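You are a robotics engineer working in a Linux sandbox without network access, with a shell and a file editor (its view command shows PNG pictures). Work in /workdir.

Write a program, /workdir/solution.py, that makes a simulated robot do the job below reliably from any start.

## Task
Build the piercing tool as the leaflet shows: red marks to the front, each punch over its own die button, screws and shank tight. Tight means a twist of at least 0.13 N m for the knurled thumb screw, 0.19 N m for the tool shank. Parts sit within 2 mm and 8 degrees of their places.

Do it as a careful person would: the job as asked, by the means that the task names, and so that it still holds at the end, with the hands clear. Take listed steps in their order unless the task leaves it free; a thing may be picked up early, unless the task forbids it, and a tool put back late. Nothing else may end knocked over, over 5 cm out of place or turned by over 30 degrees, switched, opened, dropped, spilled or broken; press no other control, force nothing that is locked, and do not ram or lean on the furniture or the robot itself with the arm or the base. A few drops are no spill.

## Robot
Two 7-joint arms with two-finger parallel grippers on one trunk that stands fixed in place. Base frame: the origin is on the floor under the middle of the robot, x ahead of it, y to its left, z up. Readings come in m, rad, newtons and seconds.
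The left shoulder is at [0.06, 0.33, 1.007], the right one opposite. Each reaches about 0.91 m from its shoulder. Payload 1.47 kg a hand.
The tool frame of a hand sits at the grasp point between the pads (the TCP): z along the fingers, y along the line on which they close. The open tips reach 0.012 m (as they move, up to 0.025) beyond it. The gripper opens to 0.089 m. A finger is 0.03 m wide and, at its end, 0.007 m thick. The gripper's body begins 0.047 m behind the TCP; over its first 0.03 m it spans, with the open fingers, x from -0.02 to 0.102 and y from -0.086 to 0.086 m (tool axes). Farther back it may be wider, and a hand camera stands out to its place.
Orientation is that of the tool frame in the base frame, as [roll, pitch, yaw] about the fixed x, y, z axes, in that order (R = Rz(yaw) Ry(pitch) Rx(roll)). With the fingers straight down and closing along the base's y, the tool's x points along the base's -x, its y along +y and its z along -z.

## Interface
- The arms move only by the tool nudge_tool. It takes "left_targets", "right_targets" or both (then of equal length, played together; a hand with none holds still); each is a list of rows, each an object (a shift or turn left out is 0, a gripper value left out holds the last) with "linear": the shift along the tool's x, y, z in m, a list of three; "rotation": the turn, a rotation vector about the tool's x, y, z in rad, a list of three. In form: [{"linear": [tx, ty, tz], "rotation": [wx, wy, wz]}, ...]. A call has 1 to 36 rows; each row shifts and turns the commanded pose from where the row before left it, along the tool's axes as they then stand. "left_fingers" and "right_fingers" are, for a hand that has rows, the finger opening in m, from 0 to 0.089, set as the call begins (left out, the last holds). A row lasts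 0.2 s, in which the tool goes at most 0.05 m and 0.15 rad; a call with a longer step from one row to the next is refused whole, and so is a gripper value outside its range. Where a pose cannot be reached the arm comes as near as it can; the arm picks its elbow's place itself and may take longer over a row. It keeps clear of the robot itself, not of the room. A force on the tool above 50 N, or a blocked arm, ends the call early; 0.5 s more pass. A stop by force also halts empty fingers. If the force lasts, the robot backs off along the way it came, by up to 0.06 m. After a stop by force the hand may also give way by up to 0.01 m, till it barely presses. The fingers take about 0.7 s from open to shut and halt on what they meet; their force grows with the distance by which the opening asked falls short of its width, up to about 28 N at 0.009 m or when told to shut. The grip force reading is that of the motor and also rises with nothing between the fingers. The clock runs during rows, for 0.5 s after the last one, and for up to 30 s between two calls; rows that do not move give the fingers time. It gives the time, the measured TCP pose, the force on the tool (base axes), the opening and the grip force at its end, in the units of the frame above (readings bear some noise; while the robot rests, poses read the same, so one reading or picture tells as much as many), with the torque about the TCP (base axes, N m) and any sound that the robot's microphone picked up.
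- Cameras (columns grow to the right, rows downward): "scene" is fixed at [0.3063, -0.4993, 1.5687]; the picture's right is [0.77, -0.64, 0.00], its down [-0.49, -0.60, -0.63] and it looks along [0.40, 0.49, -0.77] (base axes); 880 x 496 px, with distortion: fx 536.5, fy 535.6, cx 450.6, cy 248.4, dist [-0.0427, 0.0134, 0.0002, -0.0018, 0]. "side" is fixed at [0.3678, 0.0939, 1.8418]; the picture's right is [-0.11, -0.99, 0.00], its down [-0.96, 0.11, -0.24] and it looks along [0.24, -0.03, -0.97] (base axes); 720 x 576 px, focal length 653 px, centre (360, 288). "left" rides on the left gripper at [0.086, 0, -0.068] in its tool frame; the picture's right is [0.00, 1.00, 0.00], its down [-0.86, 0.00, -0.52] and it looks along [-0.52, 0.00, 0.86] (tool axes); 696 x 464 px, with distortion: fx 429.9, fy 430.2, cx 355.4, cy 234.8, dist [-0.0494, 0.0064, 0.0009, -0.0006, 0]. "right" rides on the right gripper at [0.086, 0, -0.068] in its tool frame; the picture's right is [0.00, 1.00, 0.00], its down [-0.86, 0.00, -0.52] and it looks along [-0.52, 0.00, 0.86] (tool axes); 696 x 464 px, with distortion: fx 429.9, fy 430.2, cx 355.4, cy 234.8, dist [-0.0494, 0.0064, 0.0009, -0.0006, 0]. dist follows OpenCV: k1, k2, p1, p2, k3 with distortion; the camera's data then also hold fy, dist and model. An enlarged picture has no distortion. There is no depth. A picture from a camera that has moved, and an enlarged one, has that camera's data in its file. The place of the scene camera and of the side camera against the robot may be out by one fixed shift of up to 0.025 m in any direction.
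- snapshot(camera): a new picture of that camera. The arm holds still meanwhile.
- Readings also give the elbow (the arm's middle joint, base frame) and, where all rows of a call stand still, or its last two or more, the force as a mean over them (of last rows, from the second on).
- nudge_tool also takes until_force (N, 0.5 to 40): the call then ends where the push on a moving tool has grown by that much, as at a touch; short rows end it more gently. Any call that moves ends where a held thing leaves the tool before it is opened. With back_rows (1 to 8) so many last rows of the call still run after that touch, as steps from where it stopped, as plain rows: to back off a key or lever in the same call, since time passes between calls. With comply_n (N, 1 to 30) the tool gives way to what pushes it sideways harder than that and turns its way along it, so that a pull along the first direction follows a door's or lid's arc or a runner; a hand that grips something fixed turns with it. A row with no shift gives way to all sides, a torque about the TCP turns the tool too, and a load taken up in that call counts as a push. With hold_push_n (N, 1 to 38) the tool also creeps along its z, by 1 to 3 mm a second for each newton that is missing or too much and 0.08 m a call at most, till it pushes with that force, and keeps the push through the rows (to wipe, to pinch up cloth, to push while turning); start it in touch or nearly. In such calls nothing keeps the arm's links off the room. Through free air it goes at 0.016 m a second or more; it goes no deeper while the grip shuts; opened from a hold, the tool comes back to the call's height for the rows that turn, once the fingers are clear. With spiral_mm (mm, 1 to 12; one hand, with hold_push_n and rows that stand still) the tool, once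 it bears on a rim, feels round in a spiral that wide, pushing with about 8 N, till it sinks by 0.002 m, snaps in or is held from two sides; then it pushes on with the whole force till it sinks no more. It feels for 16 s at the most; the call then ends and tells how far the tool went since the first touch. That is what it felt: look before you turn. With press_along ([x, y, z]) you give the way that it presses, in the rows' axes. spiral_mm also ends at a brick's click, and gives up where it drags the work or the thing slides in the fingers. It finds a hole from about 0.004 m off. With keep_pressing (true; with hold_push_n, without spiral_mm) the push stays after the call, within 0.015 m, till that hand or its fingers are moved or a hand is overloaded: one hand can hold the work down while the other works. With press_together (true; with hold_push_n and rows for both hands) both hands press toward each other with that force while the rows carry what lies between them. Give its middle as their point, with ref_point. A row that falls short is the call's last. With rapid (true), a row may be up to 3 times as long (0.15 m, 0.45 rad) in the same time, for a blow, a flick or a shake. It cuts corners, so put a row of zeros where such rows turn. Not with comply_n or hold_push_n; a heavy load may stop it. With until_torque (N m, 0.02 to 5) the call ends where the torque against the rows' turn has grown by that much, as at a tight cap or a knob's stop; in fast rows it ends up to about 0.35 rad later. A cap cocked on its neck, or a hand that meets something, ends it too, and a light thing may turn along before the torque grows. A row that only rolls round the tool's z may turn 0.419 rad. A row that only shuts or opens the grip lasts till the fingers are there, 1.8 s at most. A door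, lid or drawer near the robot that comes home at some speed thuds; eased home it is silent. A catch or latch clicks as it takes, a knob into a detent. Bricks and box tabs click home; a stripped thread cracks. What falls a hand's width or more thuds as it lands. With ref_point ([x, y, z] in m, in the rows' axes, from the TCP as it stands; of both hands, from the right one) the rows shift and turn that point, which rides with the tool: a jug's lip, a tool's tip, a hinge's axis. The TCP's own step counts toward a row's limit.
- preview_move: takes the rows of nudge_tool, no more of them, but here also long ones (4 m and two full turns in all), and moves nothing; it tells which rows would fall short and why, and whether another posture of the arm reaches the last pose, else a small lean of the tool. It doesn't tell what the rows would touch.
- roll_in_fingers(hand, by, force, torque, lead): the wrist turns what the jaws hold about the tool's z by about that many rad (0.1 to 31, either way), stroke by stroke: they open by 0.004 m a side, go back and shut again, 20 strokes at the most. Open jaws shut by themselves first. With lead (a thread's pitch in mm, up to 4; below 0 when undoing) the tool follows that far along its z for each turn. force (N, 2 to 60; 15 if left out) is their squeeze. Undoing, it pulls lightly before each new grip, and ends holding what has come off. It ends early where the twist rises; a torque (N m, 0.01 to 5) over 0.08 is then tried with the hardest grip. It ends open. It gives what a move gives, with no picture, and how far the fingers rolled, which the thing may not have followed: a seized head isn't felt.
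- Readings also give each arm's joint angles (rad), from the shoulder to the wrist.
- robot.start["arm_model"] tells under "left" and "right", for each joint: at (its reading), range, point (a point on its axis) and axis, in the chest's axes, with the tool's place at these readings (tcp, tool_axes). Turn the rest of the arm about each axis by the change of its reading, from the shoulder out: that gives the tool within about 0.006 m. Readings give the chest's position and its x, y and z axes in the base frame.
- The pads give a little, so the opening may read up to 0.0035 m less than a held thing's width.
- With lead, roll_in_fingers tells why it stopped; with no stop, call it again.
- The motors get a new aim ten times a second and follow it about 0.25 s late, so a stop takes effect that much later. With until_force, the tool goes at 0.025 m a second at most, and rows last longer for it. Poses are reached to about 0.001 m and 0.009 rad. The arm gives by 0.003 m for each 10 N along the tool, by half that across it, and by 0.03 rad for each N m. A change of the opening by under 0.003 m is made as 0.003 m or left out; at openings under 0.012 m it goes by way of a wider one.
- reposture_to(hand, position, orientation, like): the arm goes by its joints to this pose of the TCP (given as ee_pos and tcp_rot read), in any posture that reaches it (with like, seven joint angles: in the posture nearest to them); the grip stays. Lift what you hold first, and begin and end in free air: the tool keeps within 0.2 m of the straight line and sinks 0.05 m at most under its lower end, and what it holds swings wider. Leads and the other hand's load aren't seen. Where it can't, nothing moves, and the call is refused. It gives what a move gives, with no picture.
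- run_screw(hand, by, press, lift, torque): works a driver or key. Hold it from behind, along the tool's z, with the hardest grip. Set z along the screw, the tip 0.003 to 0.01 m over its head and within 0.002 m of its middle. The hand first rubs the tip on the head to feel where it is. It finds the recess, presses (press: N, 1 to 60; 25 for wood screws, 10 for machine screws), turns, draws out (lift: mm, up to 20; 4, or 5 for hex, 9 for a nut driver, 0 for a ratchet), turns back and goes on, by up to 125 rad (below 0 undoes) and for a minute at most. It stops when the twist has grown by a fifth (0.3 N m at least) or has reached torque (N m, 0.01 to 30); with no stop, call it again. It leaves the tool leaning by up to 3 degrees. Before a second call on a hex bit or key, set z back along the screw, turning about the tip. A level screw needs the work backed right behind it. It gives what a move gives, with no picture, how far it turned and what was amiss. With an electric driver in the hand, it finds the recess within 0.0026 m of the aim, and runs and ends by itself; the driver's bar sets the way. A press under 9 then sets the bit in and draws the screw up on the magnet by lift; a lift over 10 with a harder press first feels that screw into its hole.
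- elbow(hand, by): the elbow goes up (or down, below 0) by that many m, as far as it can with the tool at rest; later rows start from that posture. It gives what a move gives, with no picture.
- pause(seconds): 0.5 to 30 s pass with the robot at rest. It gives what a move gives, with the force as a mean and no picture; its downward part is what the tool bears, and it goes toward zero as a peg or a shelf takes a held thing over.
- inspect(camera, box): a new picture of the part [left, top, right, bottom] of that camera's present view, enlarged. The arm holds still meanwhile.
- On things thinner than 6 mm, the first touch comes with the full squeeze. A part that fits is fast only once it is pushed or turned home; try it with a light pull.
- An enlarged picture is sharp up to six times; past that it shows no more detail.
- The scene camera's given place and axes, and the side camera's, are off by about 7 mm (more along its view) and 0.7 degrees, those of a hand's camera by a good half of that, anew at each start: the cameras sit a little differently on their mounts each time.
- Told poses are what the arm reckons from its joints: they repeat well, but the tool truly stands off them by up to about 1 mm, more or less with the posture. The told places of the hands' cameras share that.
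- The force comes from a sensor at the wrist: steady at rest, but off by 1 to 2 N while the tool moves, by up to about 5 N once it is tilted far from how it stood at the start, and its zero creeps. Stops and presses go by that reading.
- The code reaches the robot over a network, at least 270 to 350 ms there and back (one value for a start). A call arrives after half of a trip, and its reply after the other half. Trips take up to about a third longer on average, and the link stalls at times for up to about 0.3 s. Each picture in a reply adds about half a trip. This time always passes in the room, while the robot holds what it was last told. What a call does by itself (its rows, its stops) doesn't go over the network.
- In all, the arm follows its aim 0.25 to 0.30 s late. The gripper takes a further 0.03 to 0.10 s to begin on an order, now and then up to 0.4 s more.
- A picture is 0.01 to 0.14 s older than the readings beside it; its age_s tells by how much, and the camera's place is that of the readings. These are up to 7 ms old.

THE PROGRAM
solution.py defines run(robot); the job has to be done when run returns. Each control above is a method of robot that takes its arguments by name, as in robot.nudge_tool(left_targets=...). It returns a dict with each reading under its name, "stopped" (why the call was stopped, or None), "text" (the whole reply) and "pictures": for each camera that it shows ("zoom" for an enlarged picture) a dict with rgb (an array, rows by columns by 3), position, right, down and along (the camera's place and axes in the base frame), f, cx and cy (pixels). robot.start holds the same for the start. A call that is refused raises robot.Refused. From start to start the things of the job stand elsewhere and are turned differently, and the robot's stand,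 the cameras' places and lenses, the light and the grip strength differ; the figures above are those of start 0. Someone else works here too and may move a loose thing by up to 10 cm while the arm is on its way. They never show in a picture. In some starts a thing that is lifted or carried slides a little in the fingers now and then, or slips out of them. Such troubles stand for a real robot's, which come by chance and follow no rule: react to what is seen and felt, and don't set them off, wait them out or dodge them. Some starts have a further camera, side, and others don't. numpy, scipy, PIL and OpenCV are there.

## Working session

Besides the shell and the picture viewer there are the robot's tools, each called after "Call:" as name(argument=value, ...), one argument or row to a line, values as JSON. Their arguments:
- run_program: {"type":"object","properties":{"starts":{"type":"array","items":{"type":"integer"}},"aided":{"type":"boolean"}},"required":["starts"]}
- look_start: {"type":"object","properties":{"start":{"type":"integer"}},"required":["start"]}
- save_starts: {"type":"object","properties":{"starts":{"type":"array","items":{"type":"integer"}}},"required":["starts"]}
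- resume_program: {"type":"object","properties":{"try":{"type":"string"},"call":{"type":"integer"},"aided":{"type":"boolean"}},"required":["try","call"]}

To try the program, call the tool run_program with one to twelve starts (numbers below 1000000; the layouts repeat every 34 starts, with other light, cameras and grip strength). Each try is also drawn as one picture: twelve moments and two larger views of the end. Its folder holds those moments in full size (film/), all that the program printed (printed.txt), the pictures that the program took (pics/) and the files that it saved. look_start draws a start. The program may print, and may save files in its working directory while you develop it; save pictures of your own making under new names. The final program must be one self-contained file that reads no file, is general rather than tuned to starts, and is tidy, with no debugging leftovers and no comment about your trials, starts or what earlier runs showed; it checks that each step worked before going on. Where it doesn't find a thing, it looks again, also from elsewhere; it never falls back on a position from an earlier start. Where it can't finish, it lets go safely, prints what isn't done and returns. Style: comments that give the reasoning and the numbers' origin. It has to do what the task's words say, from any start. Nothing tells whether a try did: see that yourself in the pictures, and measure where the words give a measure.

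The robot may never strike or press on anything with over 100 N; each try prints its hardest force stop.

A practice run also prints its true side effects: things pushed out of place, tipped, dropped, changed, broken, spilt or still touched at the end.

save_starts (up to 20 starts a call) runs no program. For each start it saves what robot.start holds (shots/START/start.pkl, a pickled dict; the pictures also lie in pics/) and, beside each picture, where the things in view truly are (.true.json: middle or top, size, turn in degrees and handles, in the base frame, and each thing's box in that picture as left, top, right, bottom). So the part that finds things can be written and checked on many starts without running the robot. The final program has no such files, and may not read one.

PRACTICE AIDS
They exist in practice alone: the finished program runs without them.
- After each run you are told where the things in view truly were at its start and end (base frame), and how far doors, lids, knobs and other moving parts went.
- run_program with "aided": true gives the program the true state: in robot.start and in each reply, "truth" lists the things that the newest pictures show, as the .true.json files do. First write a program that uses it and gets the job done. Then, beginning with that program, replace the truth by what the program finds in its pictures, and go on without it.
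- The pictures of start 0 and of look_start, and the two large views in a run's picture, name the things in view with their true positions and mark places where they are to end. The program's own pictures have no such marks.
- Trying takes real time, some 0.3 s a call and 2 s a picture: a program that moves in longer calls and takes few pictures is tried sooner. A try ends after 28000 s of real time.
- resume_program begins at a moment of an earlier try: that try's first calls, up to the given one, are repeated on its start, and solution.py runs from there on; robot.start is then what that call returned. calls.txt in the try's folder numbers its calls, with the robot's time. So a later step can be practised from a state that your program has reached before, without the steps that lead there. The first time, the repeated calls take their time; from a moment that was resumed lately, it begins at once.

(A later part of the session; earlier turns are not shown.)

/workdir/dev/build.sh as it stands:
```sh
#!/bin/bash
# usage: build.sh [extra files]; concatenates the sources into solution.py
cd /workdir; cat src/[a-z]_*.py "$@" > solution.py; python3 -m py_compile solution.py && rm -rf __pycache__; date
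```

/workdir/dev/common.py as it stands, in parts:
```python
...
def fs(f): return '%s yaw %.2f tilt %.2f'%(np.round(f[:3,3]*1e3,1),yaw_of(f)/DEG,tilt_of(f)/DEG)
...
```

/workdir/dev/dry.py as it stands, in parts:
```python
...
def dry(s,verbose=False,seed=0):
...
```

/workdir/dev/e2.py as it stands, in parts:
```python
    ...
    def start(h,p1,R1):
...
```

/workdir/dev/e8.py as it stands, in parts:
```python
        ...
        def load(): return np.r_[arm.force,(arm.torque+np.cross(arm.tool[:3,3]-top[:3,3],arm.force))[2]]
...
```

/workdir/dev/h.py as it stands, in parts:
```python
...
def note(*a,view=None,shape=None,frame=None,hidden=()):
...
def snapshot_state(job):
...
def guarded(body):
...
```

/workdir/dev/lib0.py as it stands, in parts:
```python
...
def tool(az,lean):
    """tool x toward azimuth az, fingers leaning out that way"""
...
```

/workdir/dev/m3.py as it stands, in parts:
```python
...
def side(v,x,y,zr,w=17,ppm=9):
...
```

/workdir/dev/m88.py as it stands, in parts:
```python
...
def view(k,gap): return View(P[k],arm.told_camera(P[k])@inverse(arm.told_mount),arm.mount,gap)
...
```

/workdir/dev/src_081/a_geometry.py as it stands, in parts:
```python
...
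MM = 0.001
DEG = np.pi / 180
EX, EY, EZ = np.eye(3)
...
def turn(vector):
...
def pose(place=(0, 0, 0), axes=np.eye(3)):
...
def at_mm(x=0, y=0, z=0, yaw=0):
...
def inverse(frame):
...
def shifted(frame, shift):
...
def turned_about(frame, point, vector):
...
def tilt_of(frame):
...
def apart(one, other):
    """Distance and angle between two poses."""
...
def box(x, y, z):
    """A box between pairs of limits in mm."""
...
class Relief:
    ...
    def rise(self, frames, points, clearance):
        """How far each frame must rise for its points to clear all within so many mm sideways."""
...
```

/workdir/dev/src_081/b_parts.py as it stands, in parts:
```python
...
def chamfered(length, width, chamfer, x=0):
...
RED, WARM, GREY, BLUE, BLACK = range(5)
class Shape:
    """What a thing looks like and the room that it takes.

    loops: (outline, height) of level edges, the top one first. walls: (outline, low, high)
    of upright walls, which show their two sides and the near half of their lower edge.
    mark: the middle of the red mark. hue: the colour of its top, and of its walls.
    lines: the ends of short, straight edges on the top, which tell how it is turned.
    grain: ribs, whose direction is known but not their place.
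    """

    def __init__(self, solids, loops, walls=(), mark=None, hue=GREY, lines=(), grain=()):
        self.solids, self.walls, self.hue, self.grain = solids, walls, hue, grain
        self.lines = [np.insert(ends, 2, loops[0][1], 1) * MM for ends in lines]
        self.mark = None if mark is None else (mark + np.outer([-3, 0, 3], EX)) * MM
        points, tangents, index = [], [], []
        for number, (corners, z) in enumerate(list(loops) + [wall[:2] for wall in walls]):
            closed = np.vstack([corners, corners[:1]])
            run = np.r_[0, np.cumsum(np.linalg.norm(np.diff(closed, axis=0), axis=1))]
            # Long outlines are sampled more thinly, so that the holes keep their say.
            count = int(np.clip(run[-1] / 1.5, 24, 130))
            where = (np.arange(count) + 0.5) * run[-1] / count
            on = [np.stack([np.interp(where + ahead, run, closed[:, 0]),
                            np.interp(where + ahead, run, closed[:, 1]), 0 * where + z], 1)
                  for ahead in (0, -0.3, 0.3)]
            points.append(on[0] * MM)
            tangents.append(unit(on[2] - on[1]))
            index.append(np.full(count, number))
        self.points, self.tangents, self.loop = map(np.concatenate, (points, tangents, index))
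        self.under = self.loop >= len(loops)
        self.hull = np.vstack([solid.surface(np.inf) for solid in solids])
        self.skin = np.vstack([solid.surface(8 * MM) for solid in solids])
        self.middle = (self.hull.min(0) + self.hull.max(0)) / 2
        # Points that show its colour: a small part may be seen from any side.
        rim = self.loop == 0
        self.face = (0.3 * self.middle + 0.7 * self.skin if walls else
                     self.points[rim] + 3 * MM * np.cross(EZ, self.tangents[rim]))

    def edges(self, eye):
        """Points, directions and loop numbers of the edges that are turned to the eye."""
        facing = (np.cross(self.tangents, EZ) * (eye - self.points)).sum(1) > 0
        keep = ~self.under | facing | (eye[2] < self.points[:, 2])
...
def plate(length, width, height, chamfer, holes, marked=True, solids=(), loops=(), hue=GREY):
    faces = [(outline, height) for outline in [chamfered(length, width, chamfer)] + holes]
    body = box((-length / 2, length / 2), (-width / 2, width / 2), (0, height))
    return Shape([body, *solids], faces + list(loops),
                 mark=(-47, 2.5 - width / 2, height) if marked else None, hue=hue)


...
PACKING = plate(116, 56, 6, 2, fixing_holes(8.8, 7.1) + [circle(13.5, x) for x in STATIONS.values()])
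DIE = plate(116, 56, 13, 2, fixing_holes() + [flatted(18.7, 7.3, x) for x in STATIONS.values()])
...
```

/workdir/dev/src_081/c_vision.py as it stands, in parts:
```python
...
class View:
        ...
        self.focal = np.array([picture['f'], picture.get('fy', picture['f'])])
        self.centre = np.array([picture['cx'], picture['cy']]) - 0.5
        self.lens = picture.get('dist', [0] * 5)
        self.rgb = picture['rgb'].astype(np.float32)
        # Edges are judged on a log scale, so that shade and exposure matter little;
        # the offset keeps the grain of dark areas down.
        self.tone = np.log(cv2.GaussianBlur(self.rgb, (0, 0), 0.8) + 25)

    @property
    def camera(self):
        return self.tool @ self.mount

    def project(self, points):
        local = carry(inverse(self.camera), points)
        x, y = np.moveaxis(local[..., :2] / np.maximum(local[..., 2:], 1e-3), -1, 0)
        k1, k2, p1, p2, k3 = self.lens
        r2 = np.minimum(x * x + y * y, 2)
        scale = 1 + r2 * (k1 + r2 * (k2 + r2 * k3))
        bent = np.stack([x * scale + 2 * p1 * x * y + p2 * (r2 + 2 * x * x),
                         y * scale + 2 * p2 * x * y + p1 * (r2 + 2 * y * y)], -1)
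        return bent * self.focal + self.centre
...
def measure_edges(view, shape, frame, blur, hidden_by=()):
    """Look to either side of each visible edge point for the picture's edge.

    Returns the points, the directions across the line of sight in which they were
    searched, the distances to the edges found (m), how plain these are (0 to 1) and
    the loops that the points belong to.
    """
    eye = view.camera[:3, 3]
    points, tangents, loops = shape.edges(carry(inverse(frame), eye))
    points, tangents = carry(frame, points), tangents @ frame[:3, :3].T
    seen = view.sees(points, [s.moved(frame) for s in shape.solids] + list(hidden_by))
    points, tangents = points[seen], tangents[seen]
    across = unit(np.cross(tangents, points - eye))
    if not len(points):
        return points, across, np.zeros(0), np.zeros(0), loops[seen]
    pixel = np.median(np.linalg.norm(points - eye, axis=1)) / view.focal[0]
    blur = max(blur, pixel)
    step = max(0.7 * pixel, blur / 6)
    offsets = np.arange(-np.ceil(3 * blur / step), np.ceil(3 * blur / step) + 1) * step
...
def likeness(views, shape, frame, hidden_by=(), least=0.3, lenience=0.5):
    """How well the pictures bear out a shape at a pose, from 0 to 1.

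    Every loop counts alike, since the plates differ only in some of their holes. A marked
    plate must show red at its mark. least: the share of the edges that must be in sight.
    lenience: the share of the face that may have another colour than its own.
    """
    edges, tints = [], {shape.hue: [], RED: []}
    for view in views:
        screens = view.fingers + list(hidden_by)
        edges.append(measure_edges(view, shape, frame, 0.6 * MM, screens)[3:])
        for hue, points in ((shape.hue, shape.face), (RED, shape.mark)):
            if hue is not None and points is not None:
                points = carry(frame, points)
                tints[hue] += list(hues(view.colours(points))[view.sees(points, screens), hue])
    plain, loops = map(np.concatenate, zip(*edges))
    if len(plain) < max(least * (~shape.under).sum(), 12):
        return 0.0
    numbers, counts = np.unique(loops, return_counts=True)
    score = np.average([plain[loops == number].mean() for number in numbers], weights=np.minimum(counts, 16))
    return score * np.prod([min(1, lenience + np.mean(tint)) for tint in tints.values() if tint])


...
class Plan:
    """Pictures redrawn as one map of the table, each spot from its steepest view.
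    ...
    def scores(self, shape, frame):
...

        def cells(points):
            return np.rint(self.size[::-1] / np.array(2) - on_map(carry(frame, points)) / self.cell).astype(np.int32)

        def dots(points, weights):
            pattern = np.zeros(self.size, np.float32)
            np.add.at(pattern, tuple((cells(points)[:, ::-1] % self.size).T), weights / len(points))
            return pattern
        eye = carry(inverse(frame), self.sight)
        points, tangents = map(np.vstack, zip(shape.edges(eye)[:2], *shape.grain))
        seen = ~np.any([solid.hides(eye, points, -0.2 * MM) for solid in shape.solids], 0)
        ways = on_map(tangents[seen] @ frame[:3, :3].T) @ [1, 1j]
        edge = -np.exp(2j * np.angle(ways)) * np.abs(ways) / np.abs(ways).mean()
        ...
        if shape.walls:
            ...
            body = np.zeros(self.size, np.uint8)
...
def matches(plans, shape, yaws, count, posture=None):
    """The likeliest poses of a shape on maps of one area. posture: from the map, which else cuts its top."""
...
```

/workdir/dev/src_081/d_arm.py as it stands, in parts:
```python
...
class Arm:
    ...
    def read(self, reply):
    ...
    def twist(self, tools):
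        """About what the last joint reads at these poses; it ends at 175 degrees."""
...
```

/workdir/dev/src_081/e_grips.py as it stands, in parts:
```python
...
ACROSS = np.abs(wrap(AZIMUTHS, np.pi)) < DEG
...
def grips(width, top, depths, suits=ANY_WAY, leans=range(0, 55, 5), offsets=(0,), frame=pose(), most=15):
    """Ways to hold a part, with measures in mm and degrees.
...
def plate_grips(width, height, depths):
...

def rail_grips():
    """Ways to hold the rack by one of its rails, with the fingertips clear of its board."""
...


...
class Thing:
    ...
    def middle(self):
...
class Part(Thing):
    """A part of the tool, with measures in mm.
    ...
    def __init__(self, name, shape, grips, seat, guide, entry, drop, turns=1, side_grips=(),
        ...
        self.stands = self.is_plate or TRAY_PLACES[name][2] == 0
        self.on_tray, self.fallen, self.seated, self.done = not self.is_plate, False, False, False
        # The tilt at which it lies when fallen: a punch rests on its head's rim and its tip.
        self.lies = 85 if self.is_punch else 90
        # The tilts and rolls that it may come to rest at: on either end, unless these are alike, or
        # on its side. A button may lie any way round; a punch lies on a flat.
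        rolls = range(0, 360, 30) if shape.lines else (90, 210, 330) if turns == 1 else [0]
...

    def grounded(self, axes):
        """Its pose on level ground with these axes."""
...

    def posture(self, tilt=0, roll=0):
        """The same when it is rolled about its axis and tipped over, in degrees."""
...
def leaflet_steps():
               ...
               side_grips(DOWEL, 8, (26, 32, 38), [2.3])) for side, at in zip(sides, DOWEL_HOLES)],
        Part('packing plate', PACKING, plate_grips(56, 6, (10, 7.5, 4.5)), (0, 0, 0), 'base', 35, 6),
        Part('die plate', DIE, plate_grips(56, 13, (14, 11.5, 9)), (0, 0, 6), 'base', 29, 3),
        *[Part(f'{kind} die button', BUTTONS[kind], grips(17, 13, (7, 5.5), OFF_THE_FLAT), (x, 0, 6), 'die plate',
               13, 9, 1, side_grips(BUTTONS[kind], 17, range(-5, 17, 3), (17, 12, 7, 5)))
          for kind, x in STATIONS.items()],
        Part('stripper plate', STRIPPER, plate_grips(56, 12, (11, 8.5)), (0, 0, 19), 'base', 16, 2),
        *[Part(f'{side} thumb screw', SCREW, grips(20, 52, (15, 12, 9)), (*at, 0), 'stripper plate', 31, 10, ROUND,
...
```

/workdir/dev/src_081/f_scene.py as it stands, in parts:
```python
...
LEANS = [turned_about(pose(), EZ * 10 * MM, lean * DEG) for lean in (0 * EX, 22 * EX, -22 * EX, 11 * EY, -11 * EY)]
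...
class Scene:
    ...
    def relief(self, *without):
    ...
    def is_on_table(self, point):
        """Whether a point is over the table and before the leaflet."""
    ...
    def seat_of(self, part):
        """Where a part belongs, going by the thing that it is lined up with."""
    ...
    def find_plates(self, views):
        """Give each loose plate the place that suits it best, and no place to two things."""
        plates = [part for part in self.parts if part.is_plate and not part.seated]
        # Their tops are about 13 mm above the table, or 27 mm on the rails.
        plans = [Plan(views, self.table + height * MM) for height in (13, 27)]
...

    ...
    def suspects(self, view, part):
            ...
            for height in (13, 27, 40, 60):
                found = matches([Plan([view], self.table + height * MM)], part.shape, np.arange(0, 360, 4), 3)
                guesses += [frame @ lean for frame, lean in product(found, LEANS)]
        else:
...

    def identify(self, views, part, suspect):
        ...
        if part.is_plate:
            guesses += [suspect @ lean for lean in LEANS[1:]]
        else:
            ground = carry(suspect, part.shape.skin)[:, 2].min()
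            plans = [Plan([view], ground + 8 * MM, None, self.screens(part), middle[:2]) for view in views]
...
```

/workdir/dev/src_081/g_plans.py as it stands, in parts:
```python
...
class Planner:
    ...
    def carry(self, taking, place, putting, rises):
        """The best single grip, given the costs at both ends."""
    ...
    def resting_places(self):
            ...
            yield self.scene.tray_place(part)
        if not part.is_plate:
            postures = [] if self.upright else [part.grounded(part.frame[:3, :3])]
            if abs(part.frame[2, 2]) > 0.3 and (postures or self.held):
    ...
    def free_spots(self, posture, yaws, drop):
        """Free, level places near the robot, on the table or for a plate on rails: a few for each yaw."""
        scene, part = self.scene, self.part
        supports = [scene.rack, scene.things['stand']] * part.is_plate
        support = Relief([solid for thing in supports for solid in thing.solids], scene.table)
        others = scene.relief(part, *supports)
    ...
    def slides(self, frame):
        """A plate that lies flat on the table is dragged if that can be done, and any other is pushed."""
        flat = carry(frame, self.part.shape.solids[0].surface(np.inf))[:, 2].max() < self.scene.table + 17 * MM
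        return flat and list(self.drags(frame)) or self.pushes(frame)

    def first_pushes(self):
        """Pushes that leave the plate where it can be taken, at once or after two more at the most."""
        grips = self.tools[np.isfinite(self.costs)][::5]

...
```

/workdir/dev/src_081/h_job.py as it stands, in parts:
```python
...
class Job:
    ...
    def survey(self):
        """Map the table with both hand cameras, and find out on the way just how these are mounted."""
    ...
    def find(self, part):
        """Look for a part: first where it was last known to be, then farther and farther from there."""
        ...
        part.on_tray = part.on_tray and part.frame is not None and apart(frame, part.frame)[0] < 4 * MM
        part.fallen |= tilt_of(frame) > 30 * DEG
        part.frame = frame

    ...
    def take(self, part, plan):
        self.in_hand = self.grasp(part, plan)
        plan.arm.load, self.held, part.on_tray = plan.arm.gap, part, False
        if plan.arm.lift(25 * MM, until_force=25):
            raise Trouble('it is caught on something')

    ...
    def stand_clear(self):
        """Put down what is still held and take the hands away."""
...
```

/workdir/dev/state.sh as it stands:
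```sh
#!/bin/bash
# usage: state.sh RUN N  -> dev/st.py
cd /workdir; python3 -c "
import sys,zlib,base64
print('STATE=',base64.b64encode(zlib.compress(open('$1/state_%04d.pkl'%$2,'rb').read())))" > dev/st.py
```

View /workdir/v/under.png

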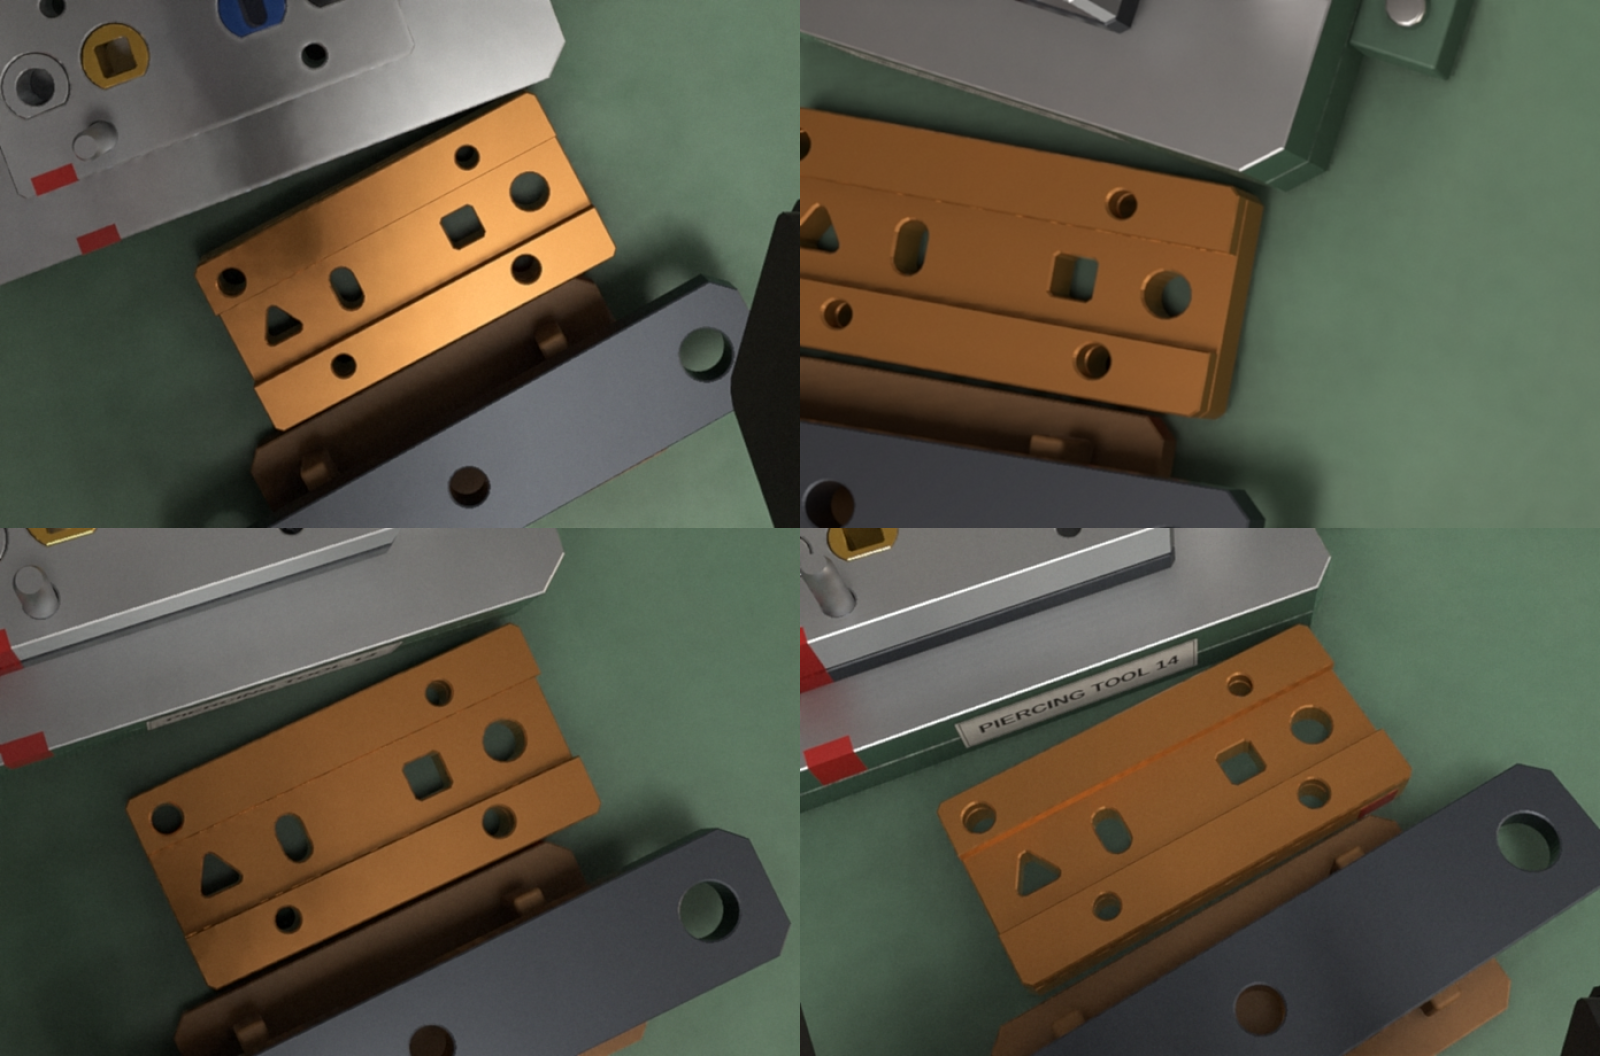

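View /workdir/v/screws.png

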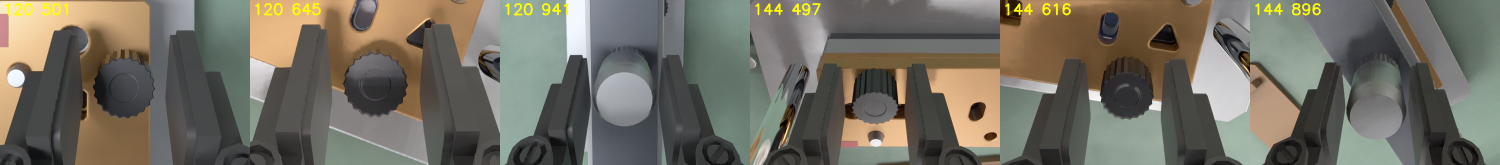

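```bash
cd /workdir && cat dev/ed.py; python3 - <<'E'
def sub(f,a,b):
    s=open('src/'+f).read(); assert s.count(a)==1,(f,a,s.count(a)); open('src/'+f,'w').write(s.replace(a,b))
# shapes
sub('b_parts.py',"""    grain: ribs, whose direction is known but not their place.
    \"\"\"

    def __init__(self, solids, loops, walls=(), mark=None, hue=GREY, lines=(), grain=()):
        self.solids, self.walls, self.hue, self.grain = solids, walls, hue, grain
""","""    grain: ribs, whose direction is known but not their place.
    underside: the shape that it has from below, in the same frame.
    \"\"\"

    def __init__(self, solids, loops, walls=(), mark=None, hue=GREY, lines=(), grain=(), underside=None):
        self.solids, self.walls, self.hue, self.grain, self.underside = solids, walls, hue, grain, underside
""")
sub('b_parts.py',"""        rim = self.loop == 0
        self.face = (0.3 * self.middle + 0.7 * self.skin if walls else
                     self.points[rim] + 3 * MM * np.cross(EZ, self.tangents[rim]))
""","""        rim = self.loop == 0
        self.face = (0.3 * self.middle + 0.7 * self.skin if walls else
                     self.points[rim] + 3 * MM * np.cross(EZ, self.tangents[rim]))

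    def seen_from(self, eye):
        return self.underside if self.underside and eye[2] < 0 else self
""")
sub('b_parts.py',"""    faces = [(outline, height) for outline in [chamfered(length, width, chamfer)] + holes]
    body = box((-length / 2, length / 2), (-width / 2, width / 2), (0, height))
    return Shape([body, *solids], faces + list(loops),
                 mark=(-47, 2.5 - width / 2, height) if marked else None, hue=hue)
""","""    outlines = [chamfered(length, width, chamfer)] + holes
    body = box((-length / 2, length / 2), (-width / 2, width / 2), (0, height))
    # An unmarked plate looks the same from both sides, and one with a stud cannot lie on its face.
    underside = Shape([body], [(outline, 0) for outline in outlines], hue=hue) if marked and not solids else None
    return Shape([body, *solids], [(outline, height) for outline in outlines] + list(loops),
                 mark=(-47, 2.5 - width / 2, height) if marked else None, hue=hue, underside=underside)
""")
# vision
sub('c_vision.py',"""    eye = view.camera[:3, 3]
    points, tangents, loops = shape.edges(carry(inverse(frame), eye))
""","""    eye = view.camera[:3, 3]
    own_eye = carry(inverse(frame), eye)
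    points, tangents, loops = shape.seen_from(own_eye).edges(own_eye)
""")
sub('c_vision.py',"""        screens = view.fingers + list(hidden_by)
        edges.append(measure_edges(view, shape, frame, 0.6 * MM, screens)[3:])
        for hue, points in ((shape.hue, shape.face), (RED, shape.mark)):
""","""        screens, side = view.fingers + list(hidden_by), shape.seen_from(carry(inverse(frame), view.camera[:3, 3]))
        edges.append(measure_edges(view, shape, frame, 0.6 * MM, screens)[3:])
        for hue, points in ((shape.hue, side.face), (RED, side.mark)):
""")
sub('c_vision.py',"""        eye = carry(inverse(frame), self.sight)
        points, tangents = map(""","""        eye = carry(inverse(frame), self.sight)
        shape = shape.seen_from(eye)
        points, tangents = map(""")
# grips
sub('e_grips.py',"""def rail_grips():""","""def flip_grips(width, height):
    \"\"\"Ways to hold a plate that is upside down or on end: from either face, with the whole range of leans.

    It is turned over by two quarter turns of the hand, and stood on end between them.
    \"\"\"
    return [grip for frame in (pose(), flipped(at_mm(z=height / 2)))
            for grip in grips(width, height, (height - 1.3, height + 4), ACROSS, (-30, -15, 0, 15, 30, 40, 50),
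                              (0, -8, 8, -16, 16, -24, 24), frame)]


def rail_grips():""".replace("flipped(at_mm(z=height / 2))","turned_about(pose(), EZ * height / 2 * MM, np.pi * EX)"))
sub('e_grips.py',"""        self.on_tray, self.fallen, self.seated, self.done = not self.is_plate, False, False, False
""","""        self.on_tray, self.fallen, self.seated, self.done = not self.is_plate, False, False, False
        # Half turns about its long and its short axis, and whether it may have made one, as a plate that falls can.
        self.flips = [turned_about(pose(), shape.middle, np.pi * axis) for axis in (EX, EY)]
        self.may_be_over = False
""")
sub('e_grips.py',"""        Part('packing plate', PACKING, plate_grips(56, 6, (10, 7.5, 4.5)), (0, 0, 0), 'base', 35, 6),
        Part('die plate', DIE, plate_grips(56, 13, (14, 11.5, 9)), (0, 0, 6), 'base', 29, 3),
""","""        Part('packing plate', PACKING, plate_grips(56, 6, (10, 7.5, 4.5)), (0, 0, 0), 'base', 35, 6, 1,
             flip_grips(56, 6)),
        Part('die plate', DIE, plate_grips(56, 13, (14, 11.5, 9)), (0, 0, 6), 'base', 29, 3, 1, flip_grips(56, 13)),
""")
sub('e_grips.py',"""(0, 0, 19), 'base', 16, 2),""","""(0, 0, 19), 'base', 16, 2, 1,
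             flip_grips(56, 12)),""")
# scene
sub('f_scene.py',"""        plates = [part for part in self.parts if part.is_plate and not part.seated]
""","""        plates = [part for part in self.parts if part.is_plate and not (part.seated or part.is_over)]
""")
sub('f_scene.py',"""                found = matches([Plan([view], self.table + height * MM)], part.shape, np.arange(0, 360, 4), 3)
""","""                plans, yaws = [Plan([view], self.table + height * MM)], np.arange(0, 360, 4)
                found = matches(plans, part.shape, yaws, 3)
                if part.may_be_over:
                    found += matches(plans, part.shape, yaws, 2, pose(axes=turn(np.pi * EX)))
""")
sub('f_scene.py',"""            guesses += [suspect @ lean for lean in LEANS[1:]]
""","""            guesses += [suspect @ lean for lean in LEANS[1:]]
            guesses += [suspect @ lean @ flip for lean, flip in product(LEANS, part.flips) if part.may_be_over]
""")
sub('e_grips.py',"""    def grounded(self, axes):""","""    @property
    def is_over(self):
        return self.frame is not None and tilt_of(self.frame) > 135 * DEG

    def grounded(self, axes):""")
# plans
sub('g_plans.py',"""        if not part.is_plate:
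            postures = [] if self.upright""","""        if part.is_plate and not self.upright:
            # Upside down, it may have to be moved as it lies before there is room to stand it on either end.
            for tilt in (180, 90, -90)[not part.is_over:]:
                yield from self.free_spots(part.posture(tilt), range(0, 360, 30), 12 * MM * (tilt == 180 and bool(self.held)))
        if not part.is_plate:
            postures = [] if self.upright""")
sub('g_plans.py',"""        supports = [scene.rack, scene.things['stand']] * part.is_plate
""","""        supports = [scene.rack, scene.things['stand']] * bool(part.is_plate and abs(posture[2, 2]) > 0.5)
""")
sub('g_plans.py',"""        \"\"\"A plate that lies flat on the table is dragged if that can be done, and any other is pushed.\"\"\"
""","""        \"\"\"A plate that lies flat on the table is dragged if that can be done, and any other is pushed.\"\"\"
        if tilt_of(frame) > 45 * DEG:
            # Upside down it slides just the same; on end it would topple.
            flip = self.part.flips[0]
            return [plan._replace(tool=flip @ plan.tool, end=plan.end @ flip)
                    for plan in (self.slides(frame @ flip) if self.part.is_over else [])]
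""")
# job
sub('h_job.py',"""        plan.arm.load, self.held, part.on_tray = plan.arm.gap, part, False
""","""        plan.arm.load, self.held, part.on_tray = plan.arm.gap, part, False
        part.may_be_over = part.shape.underside is not None
""")
sub('h_job.py',"""        part.fallen |= tilt_of(frame) > 30 * DEG
""","""        part.fallen |= tilt_of(frame) > 30 * DEG and not part.is_plate
""")
E
sed -n 110,140p dev/dry.py; grep -n "part.fallen" src/*
```

```text
def sub(f,a,b,n=1):
    f='/workdir/'+f; s=open(f).read(); assert s.count(a)>=1,(f,a); open(f,'w').write(s.replace(a,b,n))
def between(f,a,b,new):
    f='/workdir/'+f; s=open(f).read(); i=s.index(a); j=s.index(b,i); open(f,'w').write(s[:i]+new+s[j:])
    centre=job.centre
    def centre2(part):
        st=Planner(job.arms,sc,part,choice=HEAD_GRIPS).stroke(part.frame,3*part.play,3*part.play); g=st.tool
        SLIDES or out.append('centre %.1f %s az%.0f l%.0f'%(st.cost-12/st.angle,st.arm.name,np.arctan2(g[0,1],-g[1,1])/DEG,np.arcsin(g[2,0])/DEG)); r.width=st.width; centre(part)
    job.centre=centre2
    def square_up(part):
        arm,tool=Planner(job.arms,sc,part).touch(); was=job.arm.aim; job.travel(arm,part.frame@tool,0.025); arm.move(part.frame@tool); arm.lift(0.02)
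        if verbose: out.append('touch %s %s'%(arm.name,np.round(apart(was,arm.aim)[1]/DEG)))
    job.square_up=square_up
    for part in sc.parts:
        if FIND: find(part)
        if not job.fit_part(part): break
        if FIND: find(part)
    job.stand_clear()
    print(s,'done' if all(p.done for p in sc.parts) else 'FAILED','t %.0f'%r.t,r.calls,'ymax',r.ymax-job.left.fence,r.bad[-2:],'cpu %.0f'%(time.time()-t0)); print(*['    '+o for o in out[:60 if verbose else 12]],sep='\n',flush=True)
FIND='find' in sys.argv
SLIDES=max([int(a[5:]) for a in sys.argv if a.startswith('slide')]+[0])
if __name__=='__main__':
    for s in sys.argv[1:]:
        if s.isdigit(): dry(int(s),'v' in sys.argv)
src/g_plans.py:85:        price = 4 if (part.is_punch or part.is_plate) and not part.fallen else 0.2
src/h_job.py:163:        part.fallen |= tilt_of(frame) > 30 * DEG and not part.is_plate
src/h_job.py:308:        if part.fallen or tilt_of(place) > DEG:
src/h_job.py:443:        offsets = [at_mm(yaw=yaw * DEG) for yaw in (8, -8) if (part.fallen or part.is_punch) and part.turns < ROUND]
```

```bash
cd /workdir && python3 - <<'E'
exec(open('dev/ed.py').read())
sub('src/g_plans.py',"""        if part.is_plate and not self.upright:
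            # Upside down, it may have to be moved as it lies before there is room to stand it on either end.
            for tilt in (180, 90, -90)[not part.is_over:]:
                yield from self.free_spots(part.posture(tilt), range(0, 360, 30), 12 * MM * (tilt == 180 and bool(self.held)))
""","""        if part.shape.underside and not self.upright:
            # A plate is turned over by way of either end; it may first have to be moved as it lies.
            for tilt, fall in ((90, 0), (-90, 0), (180, drop)):
                yield from self.free_spots(part.posture(tilt), range(0, 360, 30), fall)
""")
sub('src/e_grips.py',"""    def grounded(self, axes):""","""    @property
    def is_on_end(self):
        return self.is_plate and 45 * DEG < tilt_of(self.frame) < 135 * DEG

    def grounded(self, axes):""")
sub('src/h_job.py',"""        if part.fallen or tilt_of(place) > DEG:
            self.find(part)
""","""        # A plate on end shows next to nothing from above; it is looked at on the way to the next grip.
        if (part.fallen or tilt_of(place) > DEG) and not part.is_on_end:
            self.find(part)
""")
E
cat dev/fuzzmove.py; nproc; free -g | head -2
```

```text
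"""Dry runs in which one plate has been moved by up to 10 cm."""
import sys
args=sys.argv[1:]; sys.argv=sys.argv[:1]
__name__='x'
exec(open('/workdir/dev/dry.py').read())
_true_scene=true_scene; _fit=Job.fit_part
def trial(s,seed):
    rng=np.random.default_rng(1000*seed+s); name=rng.choice(['packing plate','die plate','stripper plate','punch holder','backing plate'],p=[.1,.3,.25,.25,.1])
    def fit_part(self,part):
        sc=self.scene
        if part.name!=name:
            if not getattr(self,'over',0): part.frame=shifted(sc.seat_of(part).frame,-EZ*part.thread); part.seated=True
            part.done=True; return True
        rel=sc.relief(part); was=part.frame
        for _ in range(300):
            d=turn(EZ*rng.uniform(0,7))@EX*rng.uniform(0.04,0.11)
            f=shifted(on_floor(was,sc.table),d)@at_mm(yaw=rng.choice([0,0,1])*rng.uniform(-60,60)*DEG)
            c=carry(f,part.shape.hull)
            if rel.rise(f,part.shape.skin,4)<MM and all(sc.is_on_table(p) for p in c): part.frame=f; break
        print('>>',s,seed,name,fs(was),'->',fs(part.frame)); self.over=1
        return _fit(self,part)
    Job.fit_part=fit_part
    dry(s)
if args[0]=='one': trial(int(args[1]),int(args[2]))
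else:
  for seed in range(int(args[0]),int(args[1])):
    for s in sorted(map(int,os.listdir('/workdir/shots'))):
        try: trial(s,seed)
        except Exception: print('EXC',traceback.format_exc()[-300:])
2
               total        used        free      shared  buff/cache   available
Mem:               3           0           3           0           0           3
```

```bash
cd /workdir && cat > dev/fuzzflip.py <<'E'
"""Dry runs in which one plate has fallen upside down on its way."""
import sys
args=sys.argv[1:]; sys.argv=sys.argv[:1]
__name__='x'
exec(open('/workdir/dev/dry.py').read())
_fit=Job.fit_part
def trial(s,seed,verbose=False):
    rng=np.random.default_rng(1000*seed+s); name=rng.choice(['packing plate','die plate','stripper plate'])
    def fit_part(self,part):
        sc=self.scene
        if part.name!=name:
            if not getattr(self,'over',0): part.frame=shifted(sc.seat_of(part).frame,-EZ*part.thread); part.seated=True
            part.done=True; return True
        rel=sc.relief(part); a,b=part.middle[:2],sc.seat_of(part).frame[:2,3]; pts=part.shape.skin
        while True:
            p=a+(b-a)*np.clip(rng.uniform(0,1.4),0,1)+rng.normal(size=2)*0.06
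            f=shifted(at_mm(yaw=rng.choice([rng.uniform(0,7),np.pi/2*rng.choice([-1,1])+rng.normal()*0.3]))@part.posture(180),np.r_[p,0]); f=shifted(f,EZ*rel.rise(f,pts,0))
            w=carry(f,pts); cells=((w[:,:2]-rel.CORNER)/MM).astype(int); under=rel.widened[0][cells[:,0],cells[:,1]]
            if (under>w[:,2].min()-1.5*MM).mean()>0.8 and all(sc.is_on_table(q) for q in carry(f,part.shape.hull)): break
        part.frame=f; part.may_be_over=True
        print('>>',s,seed,name,fs(part.frame),'base',sc.base.frame[1,3]); self.over=1
        find=self.find
        def find2(part):
            fallen=part.fallen; find(part); part.fallen=fallen
        self.find=find2
        plan=self.plan
        def plan2(*a):
            t=time.time(); r=plan(*a); p=r.end if isinstance(r,(Push,Drag)) else r.place.frame
            g=part.frame@r.tool; h=r.way[-1]@g if isinstance(r,(Push,Drag)) else p@r.tool
            print('     %s %.1f %s lean %.0f -> %.0f tw %.0f -> %.0f tip %s to %s cpu %.1f'%(type(r).__name__,r.cost,r.arm.name,np.arcsin(g[2,0])/DEG,np.arcsin(h[2,0])/DEG,r.arm.twist(g)/DEG,r.arm.twist(h)/DEG,np.round((r.tool@[0,0,0.018,1])[:3]*1e3),fs(p),time.time()-t)); return r
        self.plan=plan2
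        return _fit(self,part)
    Job.fit_part=fit_part
    dry(s,verbose)
if args[0]=='one': trial(int(args[1]),int(args[2]),True)
else:
  for seed in range(int(args[0]),int(args[1])):
    for s in sorted(map(int,os.listdir('/workdir/shots')))[:int(args[2]) if args[2:] else 99]:
        try: trial(s,seed)
        except Exception: print('EXC',traceback.format_exc()[-600:])
E
export OMP_NUM_THREADS=1; (timeout 200 python3 dev/fuzzflip.py 0 1 6 > /tmp/a.txt 2>&1 &) ; timeout 200 python3 dev/fuzzflip.py 1 2 6 > /tmp/b.txt 2>&1; sleep 5; cat /tmp/a.txt /tmp/b.txt | grep -v '^    [a-z]* plate' | cut -c1-190
```

```text
>> 0 0 stripper plate [668.6 213.8 751.2] yaw 166.20 tilt 180.00 base 0.03
     Carry 12.9 left lean 50 -> -40 tw 9 -> -13 tip [-4.  0. -3.] to [511.7 220.  797.2] yaw 0.00 tilt 90.00 cpu 4.2
     Carry 4.8 right lean -65 -> 25 tw -90 -> -70 tip [ 6. -0. 13.] to [710.7  30.  780.2] yaw -90.00 tilt 0.00 cpu 0.1
0 done t 78 {'x': 2, 'reposture': 2, 'nudge': 25, 'elbow': 1} ymax [-0.21 -0.22] [] cpu 7
>> 1 0 die plate [664.1 215.6 752.2] yaw 72.28 tilt 180.00 base 0.03
     Carry 19.6 right lean 40 -> -50 tw -47 -> 67 tip [ 5. -0. -1.] to [ 525.7 -376.5  797.2] yaw 90.00 tilt 90.00 cpu 4.3
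     Carry 11.7 left lean 60 -> -30 tw 70 -> 55 tip [ 1. -0.  7.] to [595.7 350.  757.2] yaw 120.00 tilt 0.00 cpu 4.2
     Carry 4.0 left lean -20 -> -20 tw 56 -> -107 tip [ 0. -0.  8.] to [710.7  30.  767.2] yaw -90.00 tilt 0.00 cpu 0.1
1 done t 113 {'x': 2, 'reposture': 2, 'nudge': 36, 'elbow': 4} ymax [-0.13 -0.2 ] [] cpu 11
>> 2 0 stripper plate [695.2 195.6 751.2] yaw 29.69 tilt 180.00 base 0.03
     Carry 19.4 left lean -0 -> -0 tw -41 -> 19 tip [16.  0.  7.] to [655.7 220.  751.2] yaw -30.00 tilt 180.00 cpu 4.5
     Carry 10.7 left lean 40 -> -50 tw 36 -> -35 tip [ 5. -0. -2.] to [520.9 273.  797.2] yaw -150.00 tilt 90.00 cpu 4.6
     Carry 3.0 left lean -65 -> 25 tw 83 -> 75 tip [-6.  0. 13.] to [710.7  30.  780.2] yaw -90.00 tilt 0.00 cpu 0.1
2 done t 113 {'x': 2, 'reposture': 2, 'nudge': 39, 'elbow': 4} ymax [-0.13 -0.15] [] cpu 13
>> 3 0 stripper plate [715.7 489.5 751.2] yaw -23.09 tilt 180.00 base 0.03
     Drag 22.2 left lean 45 -> 45 tw -78 -> -110 tip [-0. -0. -8.] to [646.4 449.5 751.2] yaw 16.91 tilt 180.00 cpu 4.9
     Carry 12.2 left lean 50 -> -40 tw -17 -> -62 tip [-4. -0. -3.] to [528.7 225.2 797.2] yaw -120.00 tilt 90.00 cpu 4.3
     Carry 2.8 left lean -65 -> 25 tw 74 -> 75 tip [-6.  0. 13.] to [710.7  30.  780.2] yaw -90.00 tilt 0.00 cpu 0.1
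3 done t 116 {'x': 2, 'reposture': 2, 'nudge': 39, 'elbow': 3} ymax [-0.2  -0.15] [] cpu 13
>> 4 0 stripper plate [816.  137.2 751.2] yaw 100.57 tilt 180.00 base 0.13
     Drag 22.2 left lean 35 -> 35 tw 8 -> -40 tip [-6. 11. -9.] to [846.   85.3 751.2] yaw 130.57 tilt 180.00 cpu 4.9
     Carry 17.2 left lean 40 -> -50 tw 50 -> -10 tip [ 3.  0. -2.] to [511.7 250.  797.2] yaw 0.00 tilt 90.00 cpu 3.9
     Carry 8.5 left lean 60 -> -30 tw -64 -> -62 tip [-2.  0.  7.] to [545.7 350.  757.2] yaw 75.00 tilt 0.00 cpu 4.1
     Carry 0.7 left lean 5 -> 5 tw -75 -> 75 tip [-0.  0.  6.] to [710.7 130.  780.2] yaw -90.00 tilt 0.00 cpu 0.1
4 done t 140 {'x': 2, 'reposture': 2, 'nudge': 50, 'elbow': 2} ymax [-0.29 -0.21] [] cpu 16
>> 5 0 stripper plate [739.2 218.9 751.2] yaw -98.93 tilt 180.00 base 0.03
     Carry 14.3 left lean 30 -> -60 tw 100 -> -44 tip [-3. -0.  0.] to [520.9 203.  797.2] yaw -150.00 tilt 90.00 cpu 3.8
     Carry 3.0 left lean -65 -> 25 tw 82 -> 75 tip [-6.  0. 13.] to [710.7  30.  780.2] yaw -90.00 tilt 0.00 cpu 0.1
5 done t 75 {'x': 2, 'reposture': 2, 'nudge': 24} ymax [-0.2  -0.21] [] cpu 6
>> 0 1 packing plate [625.9 -24.  745.2] yaw -96.66 tilt 180.00 base 0.03
     Drag 18.5 left lean 35 -> 35 tw -25 -> -21 tip [ 3. -1. -5.] to [605.9 -24.  745.2] yaw -100.66 tilt 180.00 cpu 4.5
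     Carry 21.9 right lean 30 -> -60 tw -65 -> 53 tip [ 0.  0. -6.] to [ 527.2 -332.6  797.2] yaw -60.00 tilt 90.00 cpu 3.7
     Carry 13.4 left lean 60 -> -30 tw 19 -> 57 tip [-5.  0.  7.] to [605.7 370.  757.2] yaw -60.00 tilt 0.00 cpu 3.7
     Carry 5.8 left lean 15 -> 15 tw 69 -> 69 tip [20.  0.  9.] to [710.7  30.  761.2] yaw -90.00 tilt 0.00 cpu 0.1
0 done t 152 {'x': 2, 'reposture': 2, 'nudge': 52, 'elbow': 3} ymax [-0.13 -0.15] [] cpu 16
>> 1 1 stripper plate [626.5 455.6 751.2] yaw -149.44 tilt 180.00 base 0.03
     Carry 13.0 left lean 50 -> -40 tw -48 -> -15 tip [-4.  0. -3.] to [511.7 200.  797.2] yaw 0.00 tilt 90.00 cpu 4.2
     Carry 4.8 right lean -65 -> 25 tw -90 -> -71 tip [ 6. -0. 13.] to [710.7  30.  780.2] yaw -90.00 tilt 0.00 cpu 0.1
1 done t 82 {'x': 2, 'reposture': 2, 'nudge': 25, 'elbow': 2} ymax [-0.19 -0.13] [] cpu 7
>> 2 1 die plate [778.7 199.9 752.2] yaw -44.79 tilt 180.00 base 0.03
     Carry 19.1 left lean 40 -> -50 tw 54 -> 3 tip [ 5. -0. -1.] to [512.2 350.  797.2] yaw 180.00 tilt 90.00 cpu 5.1
     Carry 11.3 left lean 60 -> -30 tw 27 -> 41 tip [ 1. -0.  7.] to [605.7 340.  757.2] yaw 135.00 tilt 0.00 cpu 4.9
     Carry 3.9 left lean -20 -> -20 tw 42 -> -107 tip [ 0. -0.  8.] to [710.7  30.  767.2] yaw -90.00 tilt 0.00 cpu 0.1
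2 done t 97 {'x': 2, 'reposture': 2, 'nudge': 35} ymax [-0.17 -0.19] [] cpu 13
>> 3 1 packing plate [833.2 -29.  745.2] yaw 113.35 tilt 180.00 base 0.03
     Drag 36.3 left lean 45 -> 45 tw -13 -> -19 tip [ 29.   4. -17.] to [843.2 -11.7 745.2] yaw 117.35 tilt 180.00 cpu 4.5
     Carry 30.4 left lean 50 -> -40 tw 68 -> 13 tip [20. -0. -9.] to [518.3 198.5 797.2] yaw -30.00 tilt 90.00 cpu 4.2
     Carry 13.7 left lean 60 -> -30 tw 70 -> 66 tip [-5.  0.  7.] to [545.7 350.  757.2] yaw -75.00 tilt 0.00 cpu 3.5
     Carry 6.0 left lean 20 -> 20 tw 85 -> 71 tip [24.  0.  7.] to [710.7  30.  761.2] yaw -90.00 tilt 0.00 cpu 0.1
3 done t 139 {'x': 2, 'reposture': 2, 'nudge': 50, 'elbow': 2} ymax [-0.11 -0.17] [] cpu 16
>> 4 1 stripper plate [811.6 152.3 751.2] yaw -101.11 tilt 180.00 base 0.13
     Drag 34.3 left lean 35 -> 35 tw 12 -> -32 tip [  3. -29.  -5.] to [811.6 152.3 751.2] yaw -71.11 tilt 180.00 cpu 4.7
     Carry 15.4 left lean 40 -> -50 tw 76 -> -10 tip [13. -0. -2.] to [511.7 250.  797.2] yaw 180.00 tilt 90.00 cpu 3.8
     Carry 3.3 left lean -65 -> 25 tw 90 -> 82 tip [-6.  0. 13.] to [710.7 130.  780.2] yaw -90.00 tilt 0.00 cpu 0.1
4 done t 113 {'x': 2, 'reposture': 2, 'nudge': 39, 'elbow': 1} ymax [-0.22 -0.21] [] cpu 12
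>> 5 1 die plate [831.1  39.7 752.2] yaw -53.47 tilt 180.00 base 0.03
     Carry 27.6 left lean 40 -> -50 tw 49 -> -41 tip [21. -0. -1.] to [521.3 203.3 797.2] yaw -150.00 tilt 90.00 cpu 5.4
     Carry 12.5 left lean 60 -> -30 tw -93 -> 68 tip [ 1. -0.  7.] to [585.7 360.  757.2] yaw 105.00 tilt 0.00 cpu 4.9
     Carry 4.1 left lean -20 -> -20 tw 70 -> -107 tip [ 0. -0.  8.] to [710.7  30.  767.2] yaw -90.00 tilt 0.00 cpu 0.1
5 done t 101 {'x': 2, 'reposture': 2, 'nudge': 35} ymax [-0.13 -0.2 ] [] cpu 13
```

```bash
cd /workdir && cat > dev/m100.py <<'E'
def body(job):
    job.survey(); snapshot_state(job)
run=guarded(body)
E
dev/build.sh dev/h.py dev/m100.py
```

```text
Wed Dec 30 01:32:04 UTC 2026
```

Call:
resume_program(
  try="081_start110",
  call=0,
  aided=true,
)

```text
refused: call: 1 to 566 in that try
```

Call:
save_starts(
  starts=[110],
)

```text
shots/110: start.pkl, pics/000_scene.true.json, pics/000_right.true.json, pics/000_left.true.json, pics/000_side.true.json
```

```bash
cd /workdir && mv shots/110 dev/shot110 && python3 - <<'E'
import pickle,numpy as np
s=pickle.load(open('dev/shot110/start.pkl','rb'))
keep={k:s[k] for k in ('arm_model','chest position','chest axes')}
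def plain(x):
    return {k:plain(v) for k,v in x.items()} if isinstance(x,dict) else np.asarray(x).tolist()
open('dev/m100.py','w').write('KEEP=%r\n'%plain(keep)+'''
def body(job):
    job.survey(); snapshot_state(job)
inner=guarded(body)
class Wrap:
    def __init__(s,r):
        s.r=r; left=r.snapshot(camera='left'); right=r.snapshot(camera='right')
        s.start={**r.start,**KEEP,'pictures':{'left':left['pictures']['left'],'right':right['pictures']['right']}}
    def __getattr__(s,k): return getattr(s.r,k)
def run(robot): inner(Wrap(robot))
''')
E
dev/build.sh dev/h.py dev/m100.py
```

```text
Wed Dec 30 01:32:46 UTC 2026
```

Call:
resume_program(
  try="081_start110",
  call=1,
  aided=true,
)

```text
start 110: the program ran to its end; ended at 97 s after 40 calls; force stops 0; side effects: none; picture: runs/083_start110/film.png
truly, at the start (base frame, m): packing plate middle [0.553, 0.427, 0.761], turned -98.0 degrees; die plate middle [0.638, 0.414, 0.764], turned -98.0 degrees; stripper plate middle [0.891, 0.412, 0.746], turned 90.0 degrees; punch holder middle [0.74, 0.471, 0.771], turned 75.0 degrees; backing plate middle [0.561, 0.101, 0.762], turned -82.0 degrees; round die button middle [0.596, -0.134, 0.77], turned -84.0 degrees; round punch middle [0.655, -0.128, 0.772], turned -84.0 degrees; square die button middle [0.602, -0.184, 0.77], turned -84.0 degrees; square punch middle [0.66, -0.178, 0.772], turned -84.0 degrees; oblong die button middle [0.607, -0.234, 0.77], turned -84.0 degrees; oblong punch middle [0.666, -0.228, 0.772], turned -84.0 degrees; triangular die button middle [0.612, -0.284, 0.77], turned -84.0 degrees; triangular punch middle [0.671, -0.277, 0.772], turned -84.0 degrees; dowel pin middle [0.71, -0.122,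 0.769], turned -84.0 degrees; die spring middle [0.769, -0.116, 0.792], turned -84.0 degrees; dowel pin middle [0.715, -0.172, 0.769], turned -84.0 degrees
truly, at the end (base frame, m): packing plate middle [0.553, 0.427, 0.761], turned -98.0 degrees; die plate middle [0.638, 0.414, 0.764], turned -98.0 degrees; stripper plate middle [0.891, 0.412, 0.746], turned 90.0 degrees; punch holder middle [0.74, 0.471, 0.771], turned 75.0 degrees; backing plate middle [0.561, 0.101, 0.762], turned -82.0 degrees; round die button middle [0.596, -0.134, 0.77], turned -84.0 degrees; round punch middle [0.655, -0.128, 0.772], turned -84.0 degrees; square die button middle [0.602, -0.184, 0.77], turned -84.0 degrees; square punch middle [0.66, -0.178, 0.772], turned -84.0 degrees; oblong die button middle [0.607, -0.234, 0.77], turned -84.0 degrees; oblong punch middle [0.666, -0.228, 0.772], turned -84.0 degrees; triangular die button middle [0.612, -0.284, 0.77], turned -84.0 degrees; triangular punch middle [0.671, -0.277, 0.772], turned -84.0 degrees; dowel pin middle [0.71, -0.122, 0.769], turned -84.0 degrees; die spring middle [0.769, -0.116, 0.792], turned -84.0 degrees; dowel pin middle [0.715, -0.172, 0.769], turned -84.0 degrees
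```

```bash
cd /workdir && ls runs/083_start110/*.pkl && N=$(ls runs/083_start110/state_*.pkl | sed 's/.*state_0*//;s/.pkl//') && dev/state.sh runs/083_start110 $N && cat > dev/m101.py <<'E'
def stage(job,k):
    sc=job.scene
    for a in job.arms: a.read(job.robot.start); a.aim=a.tool; a.parked=apart(a.tool,a.park)[0]<0.03
    for p in sc.parts[:k]: p.frame=shifted(sc.seat_of(p).frame,-EZ*p.thread); p.seated=p.done=True; p.on_tray=False
def body(job):
    stage(job,8); part=job.scene.parts[8]; part.frame=None; part.may_be_over=True; job.arm=job.left
    note('done',job.fit_part(part)); snapshot_state(job); job.stand_clear()
run=guarded(body)
E
dev/build.sh dev/st.py dev/h.py dev/m101.py
```

```text
runs/083_start110/state_0038.pkl
runs/083_start110/views.pkl
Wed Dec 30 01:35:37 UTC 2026
```

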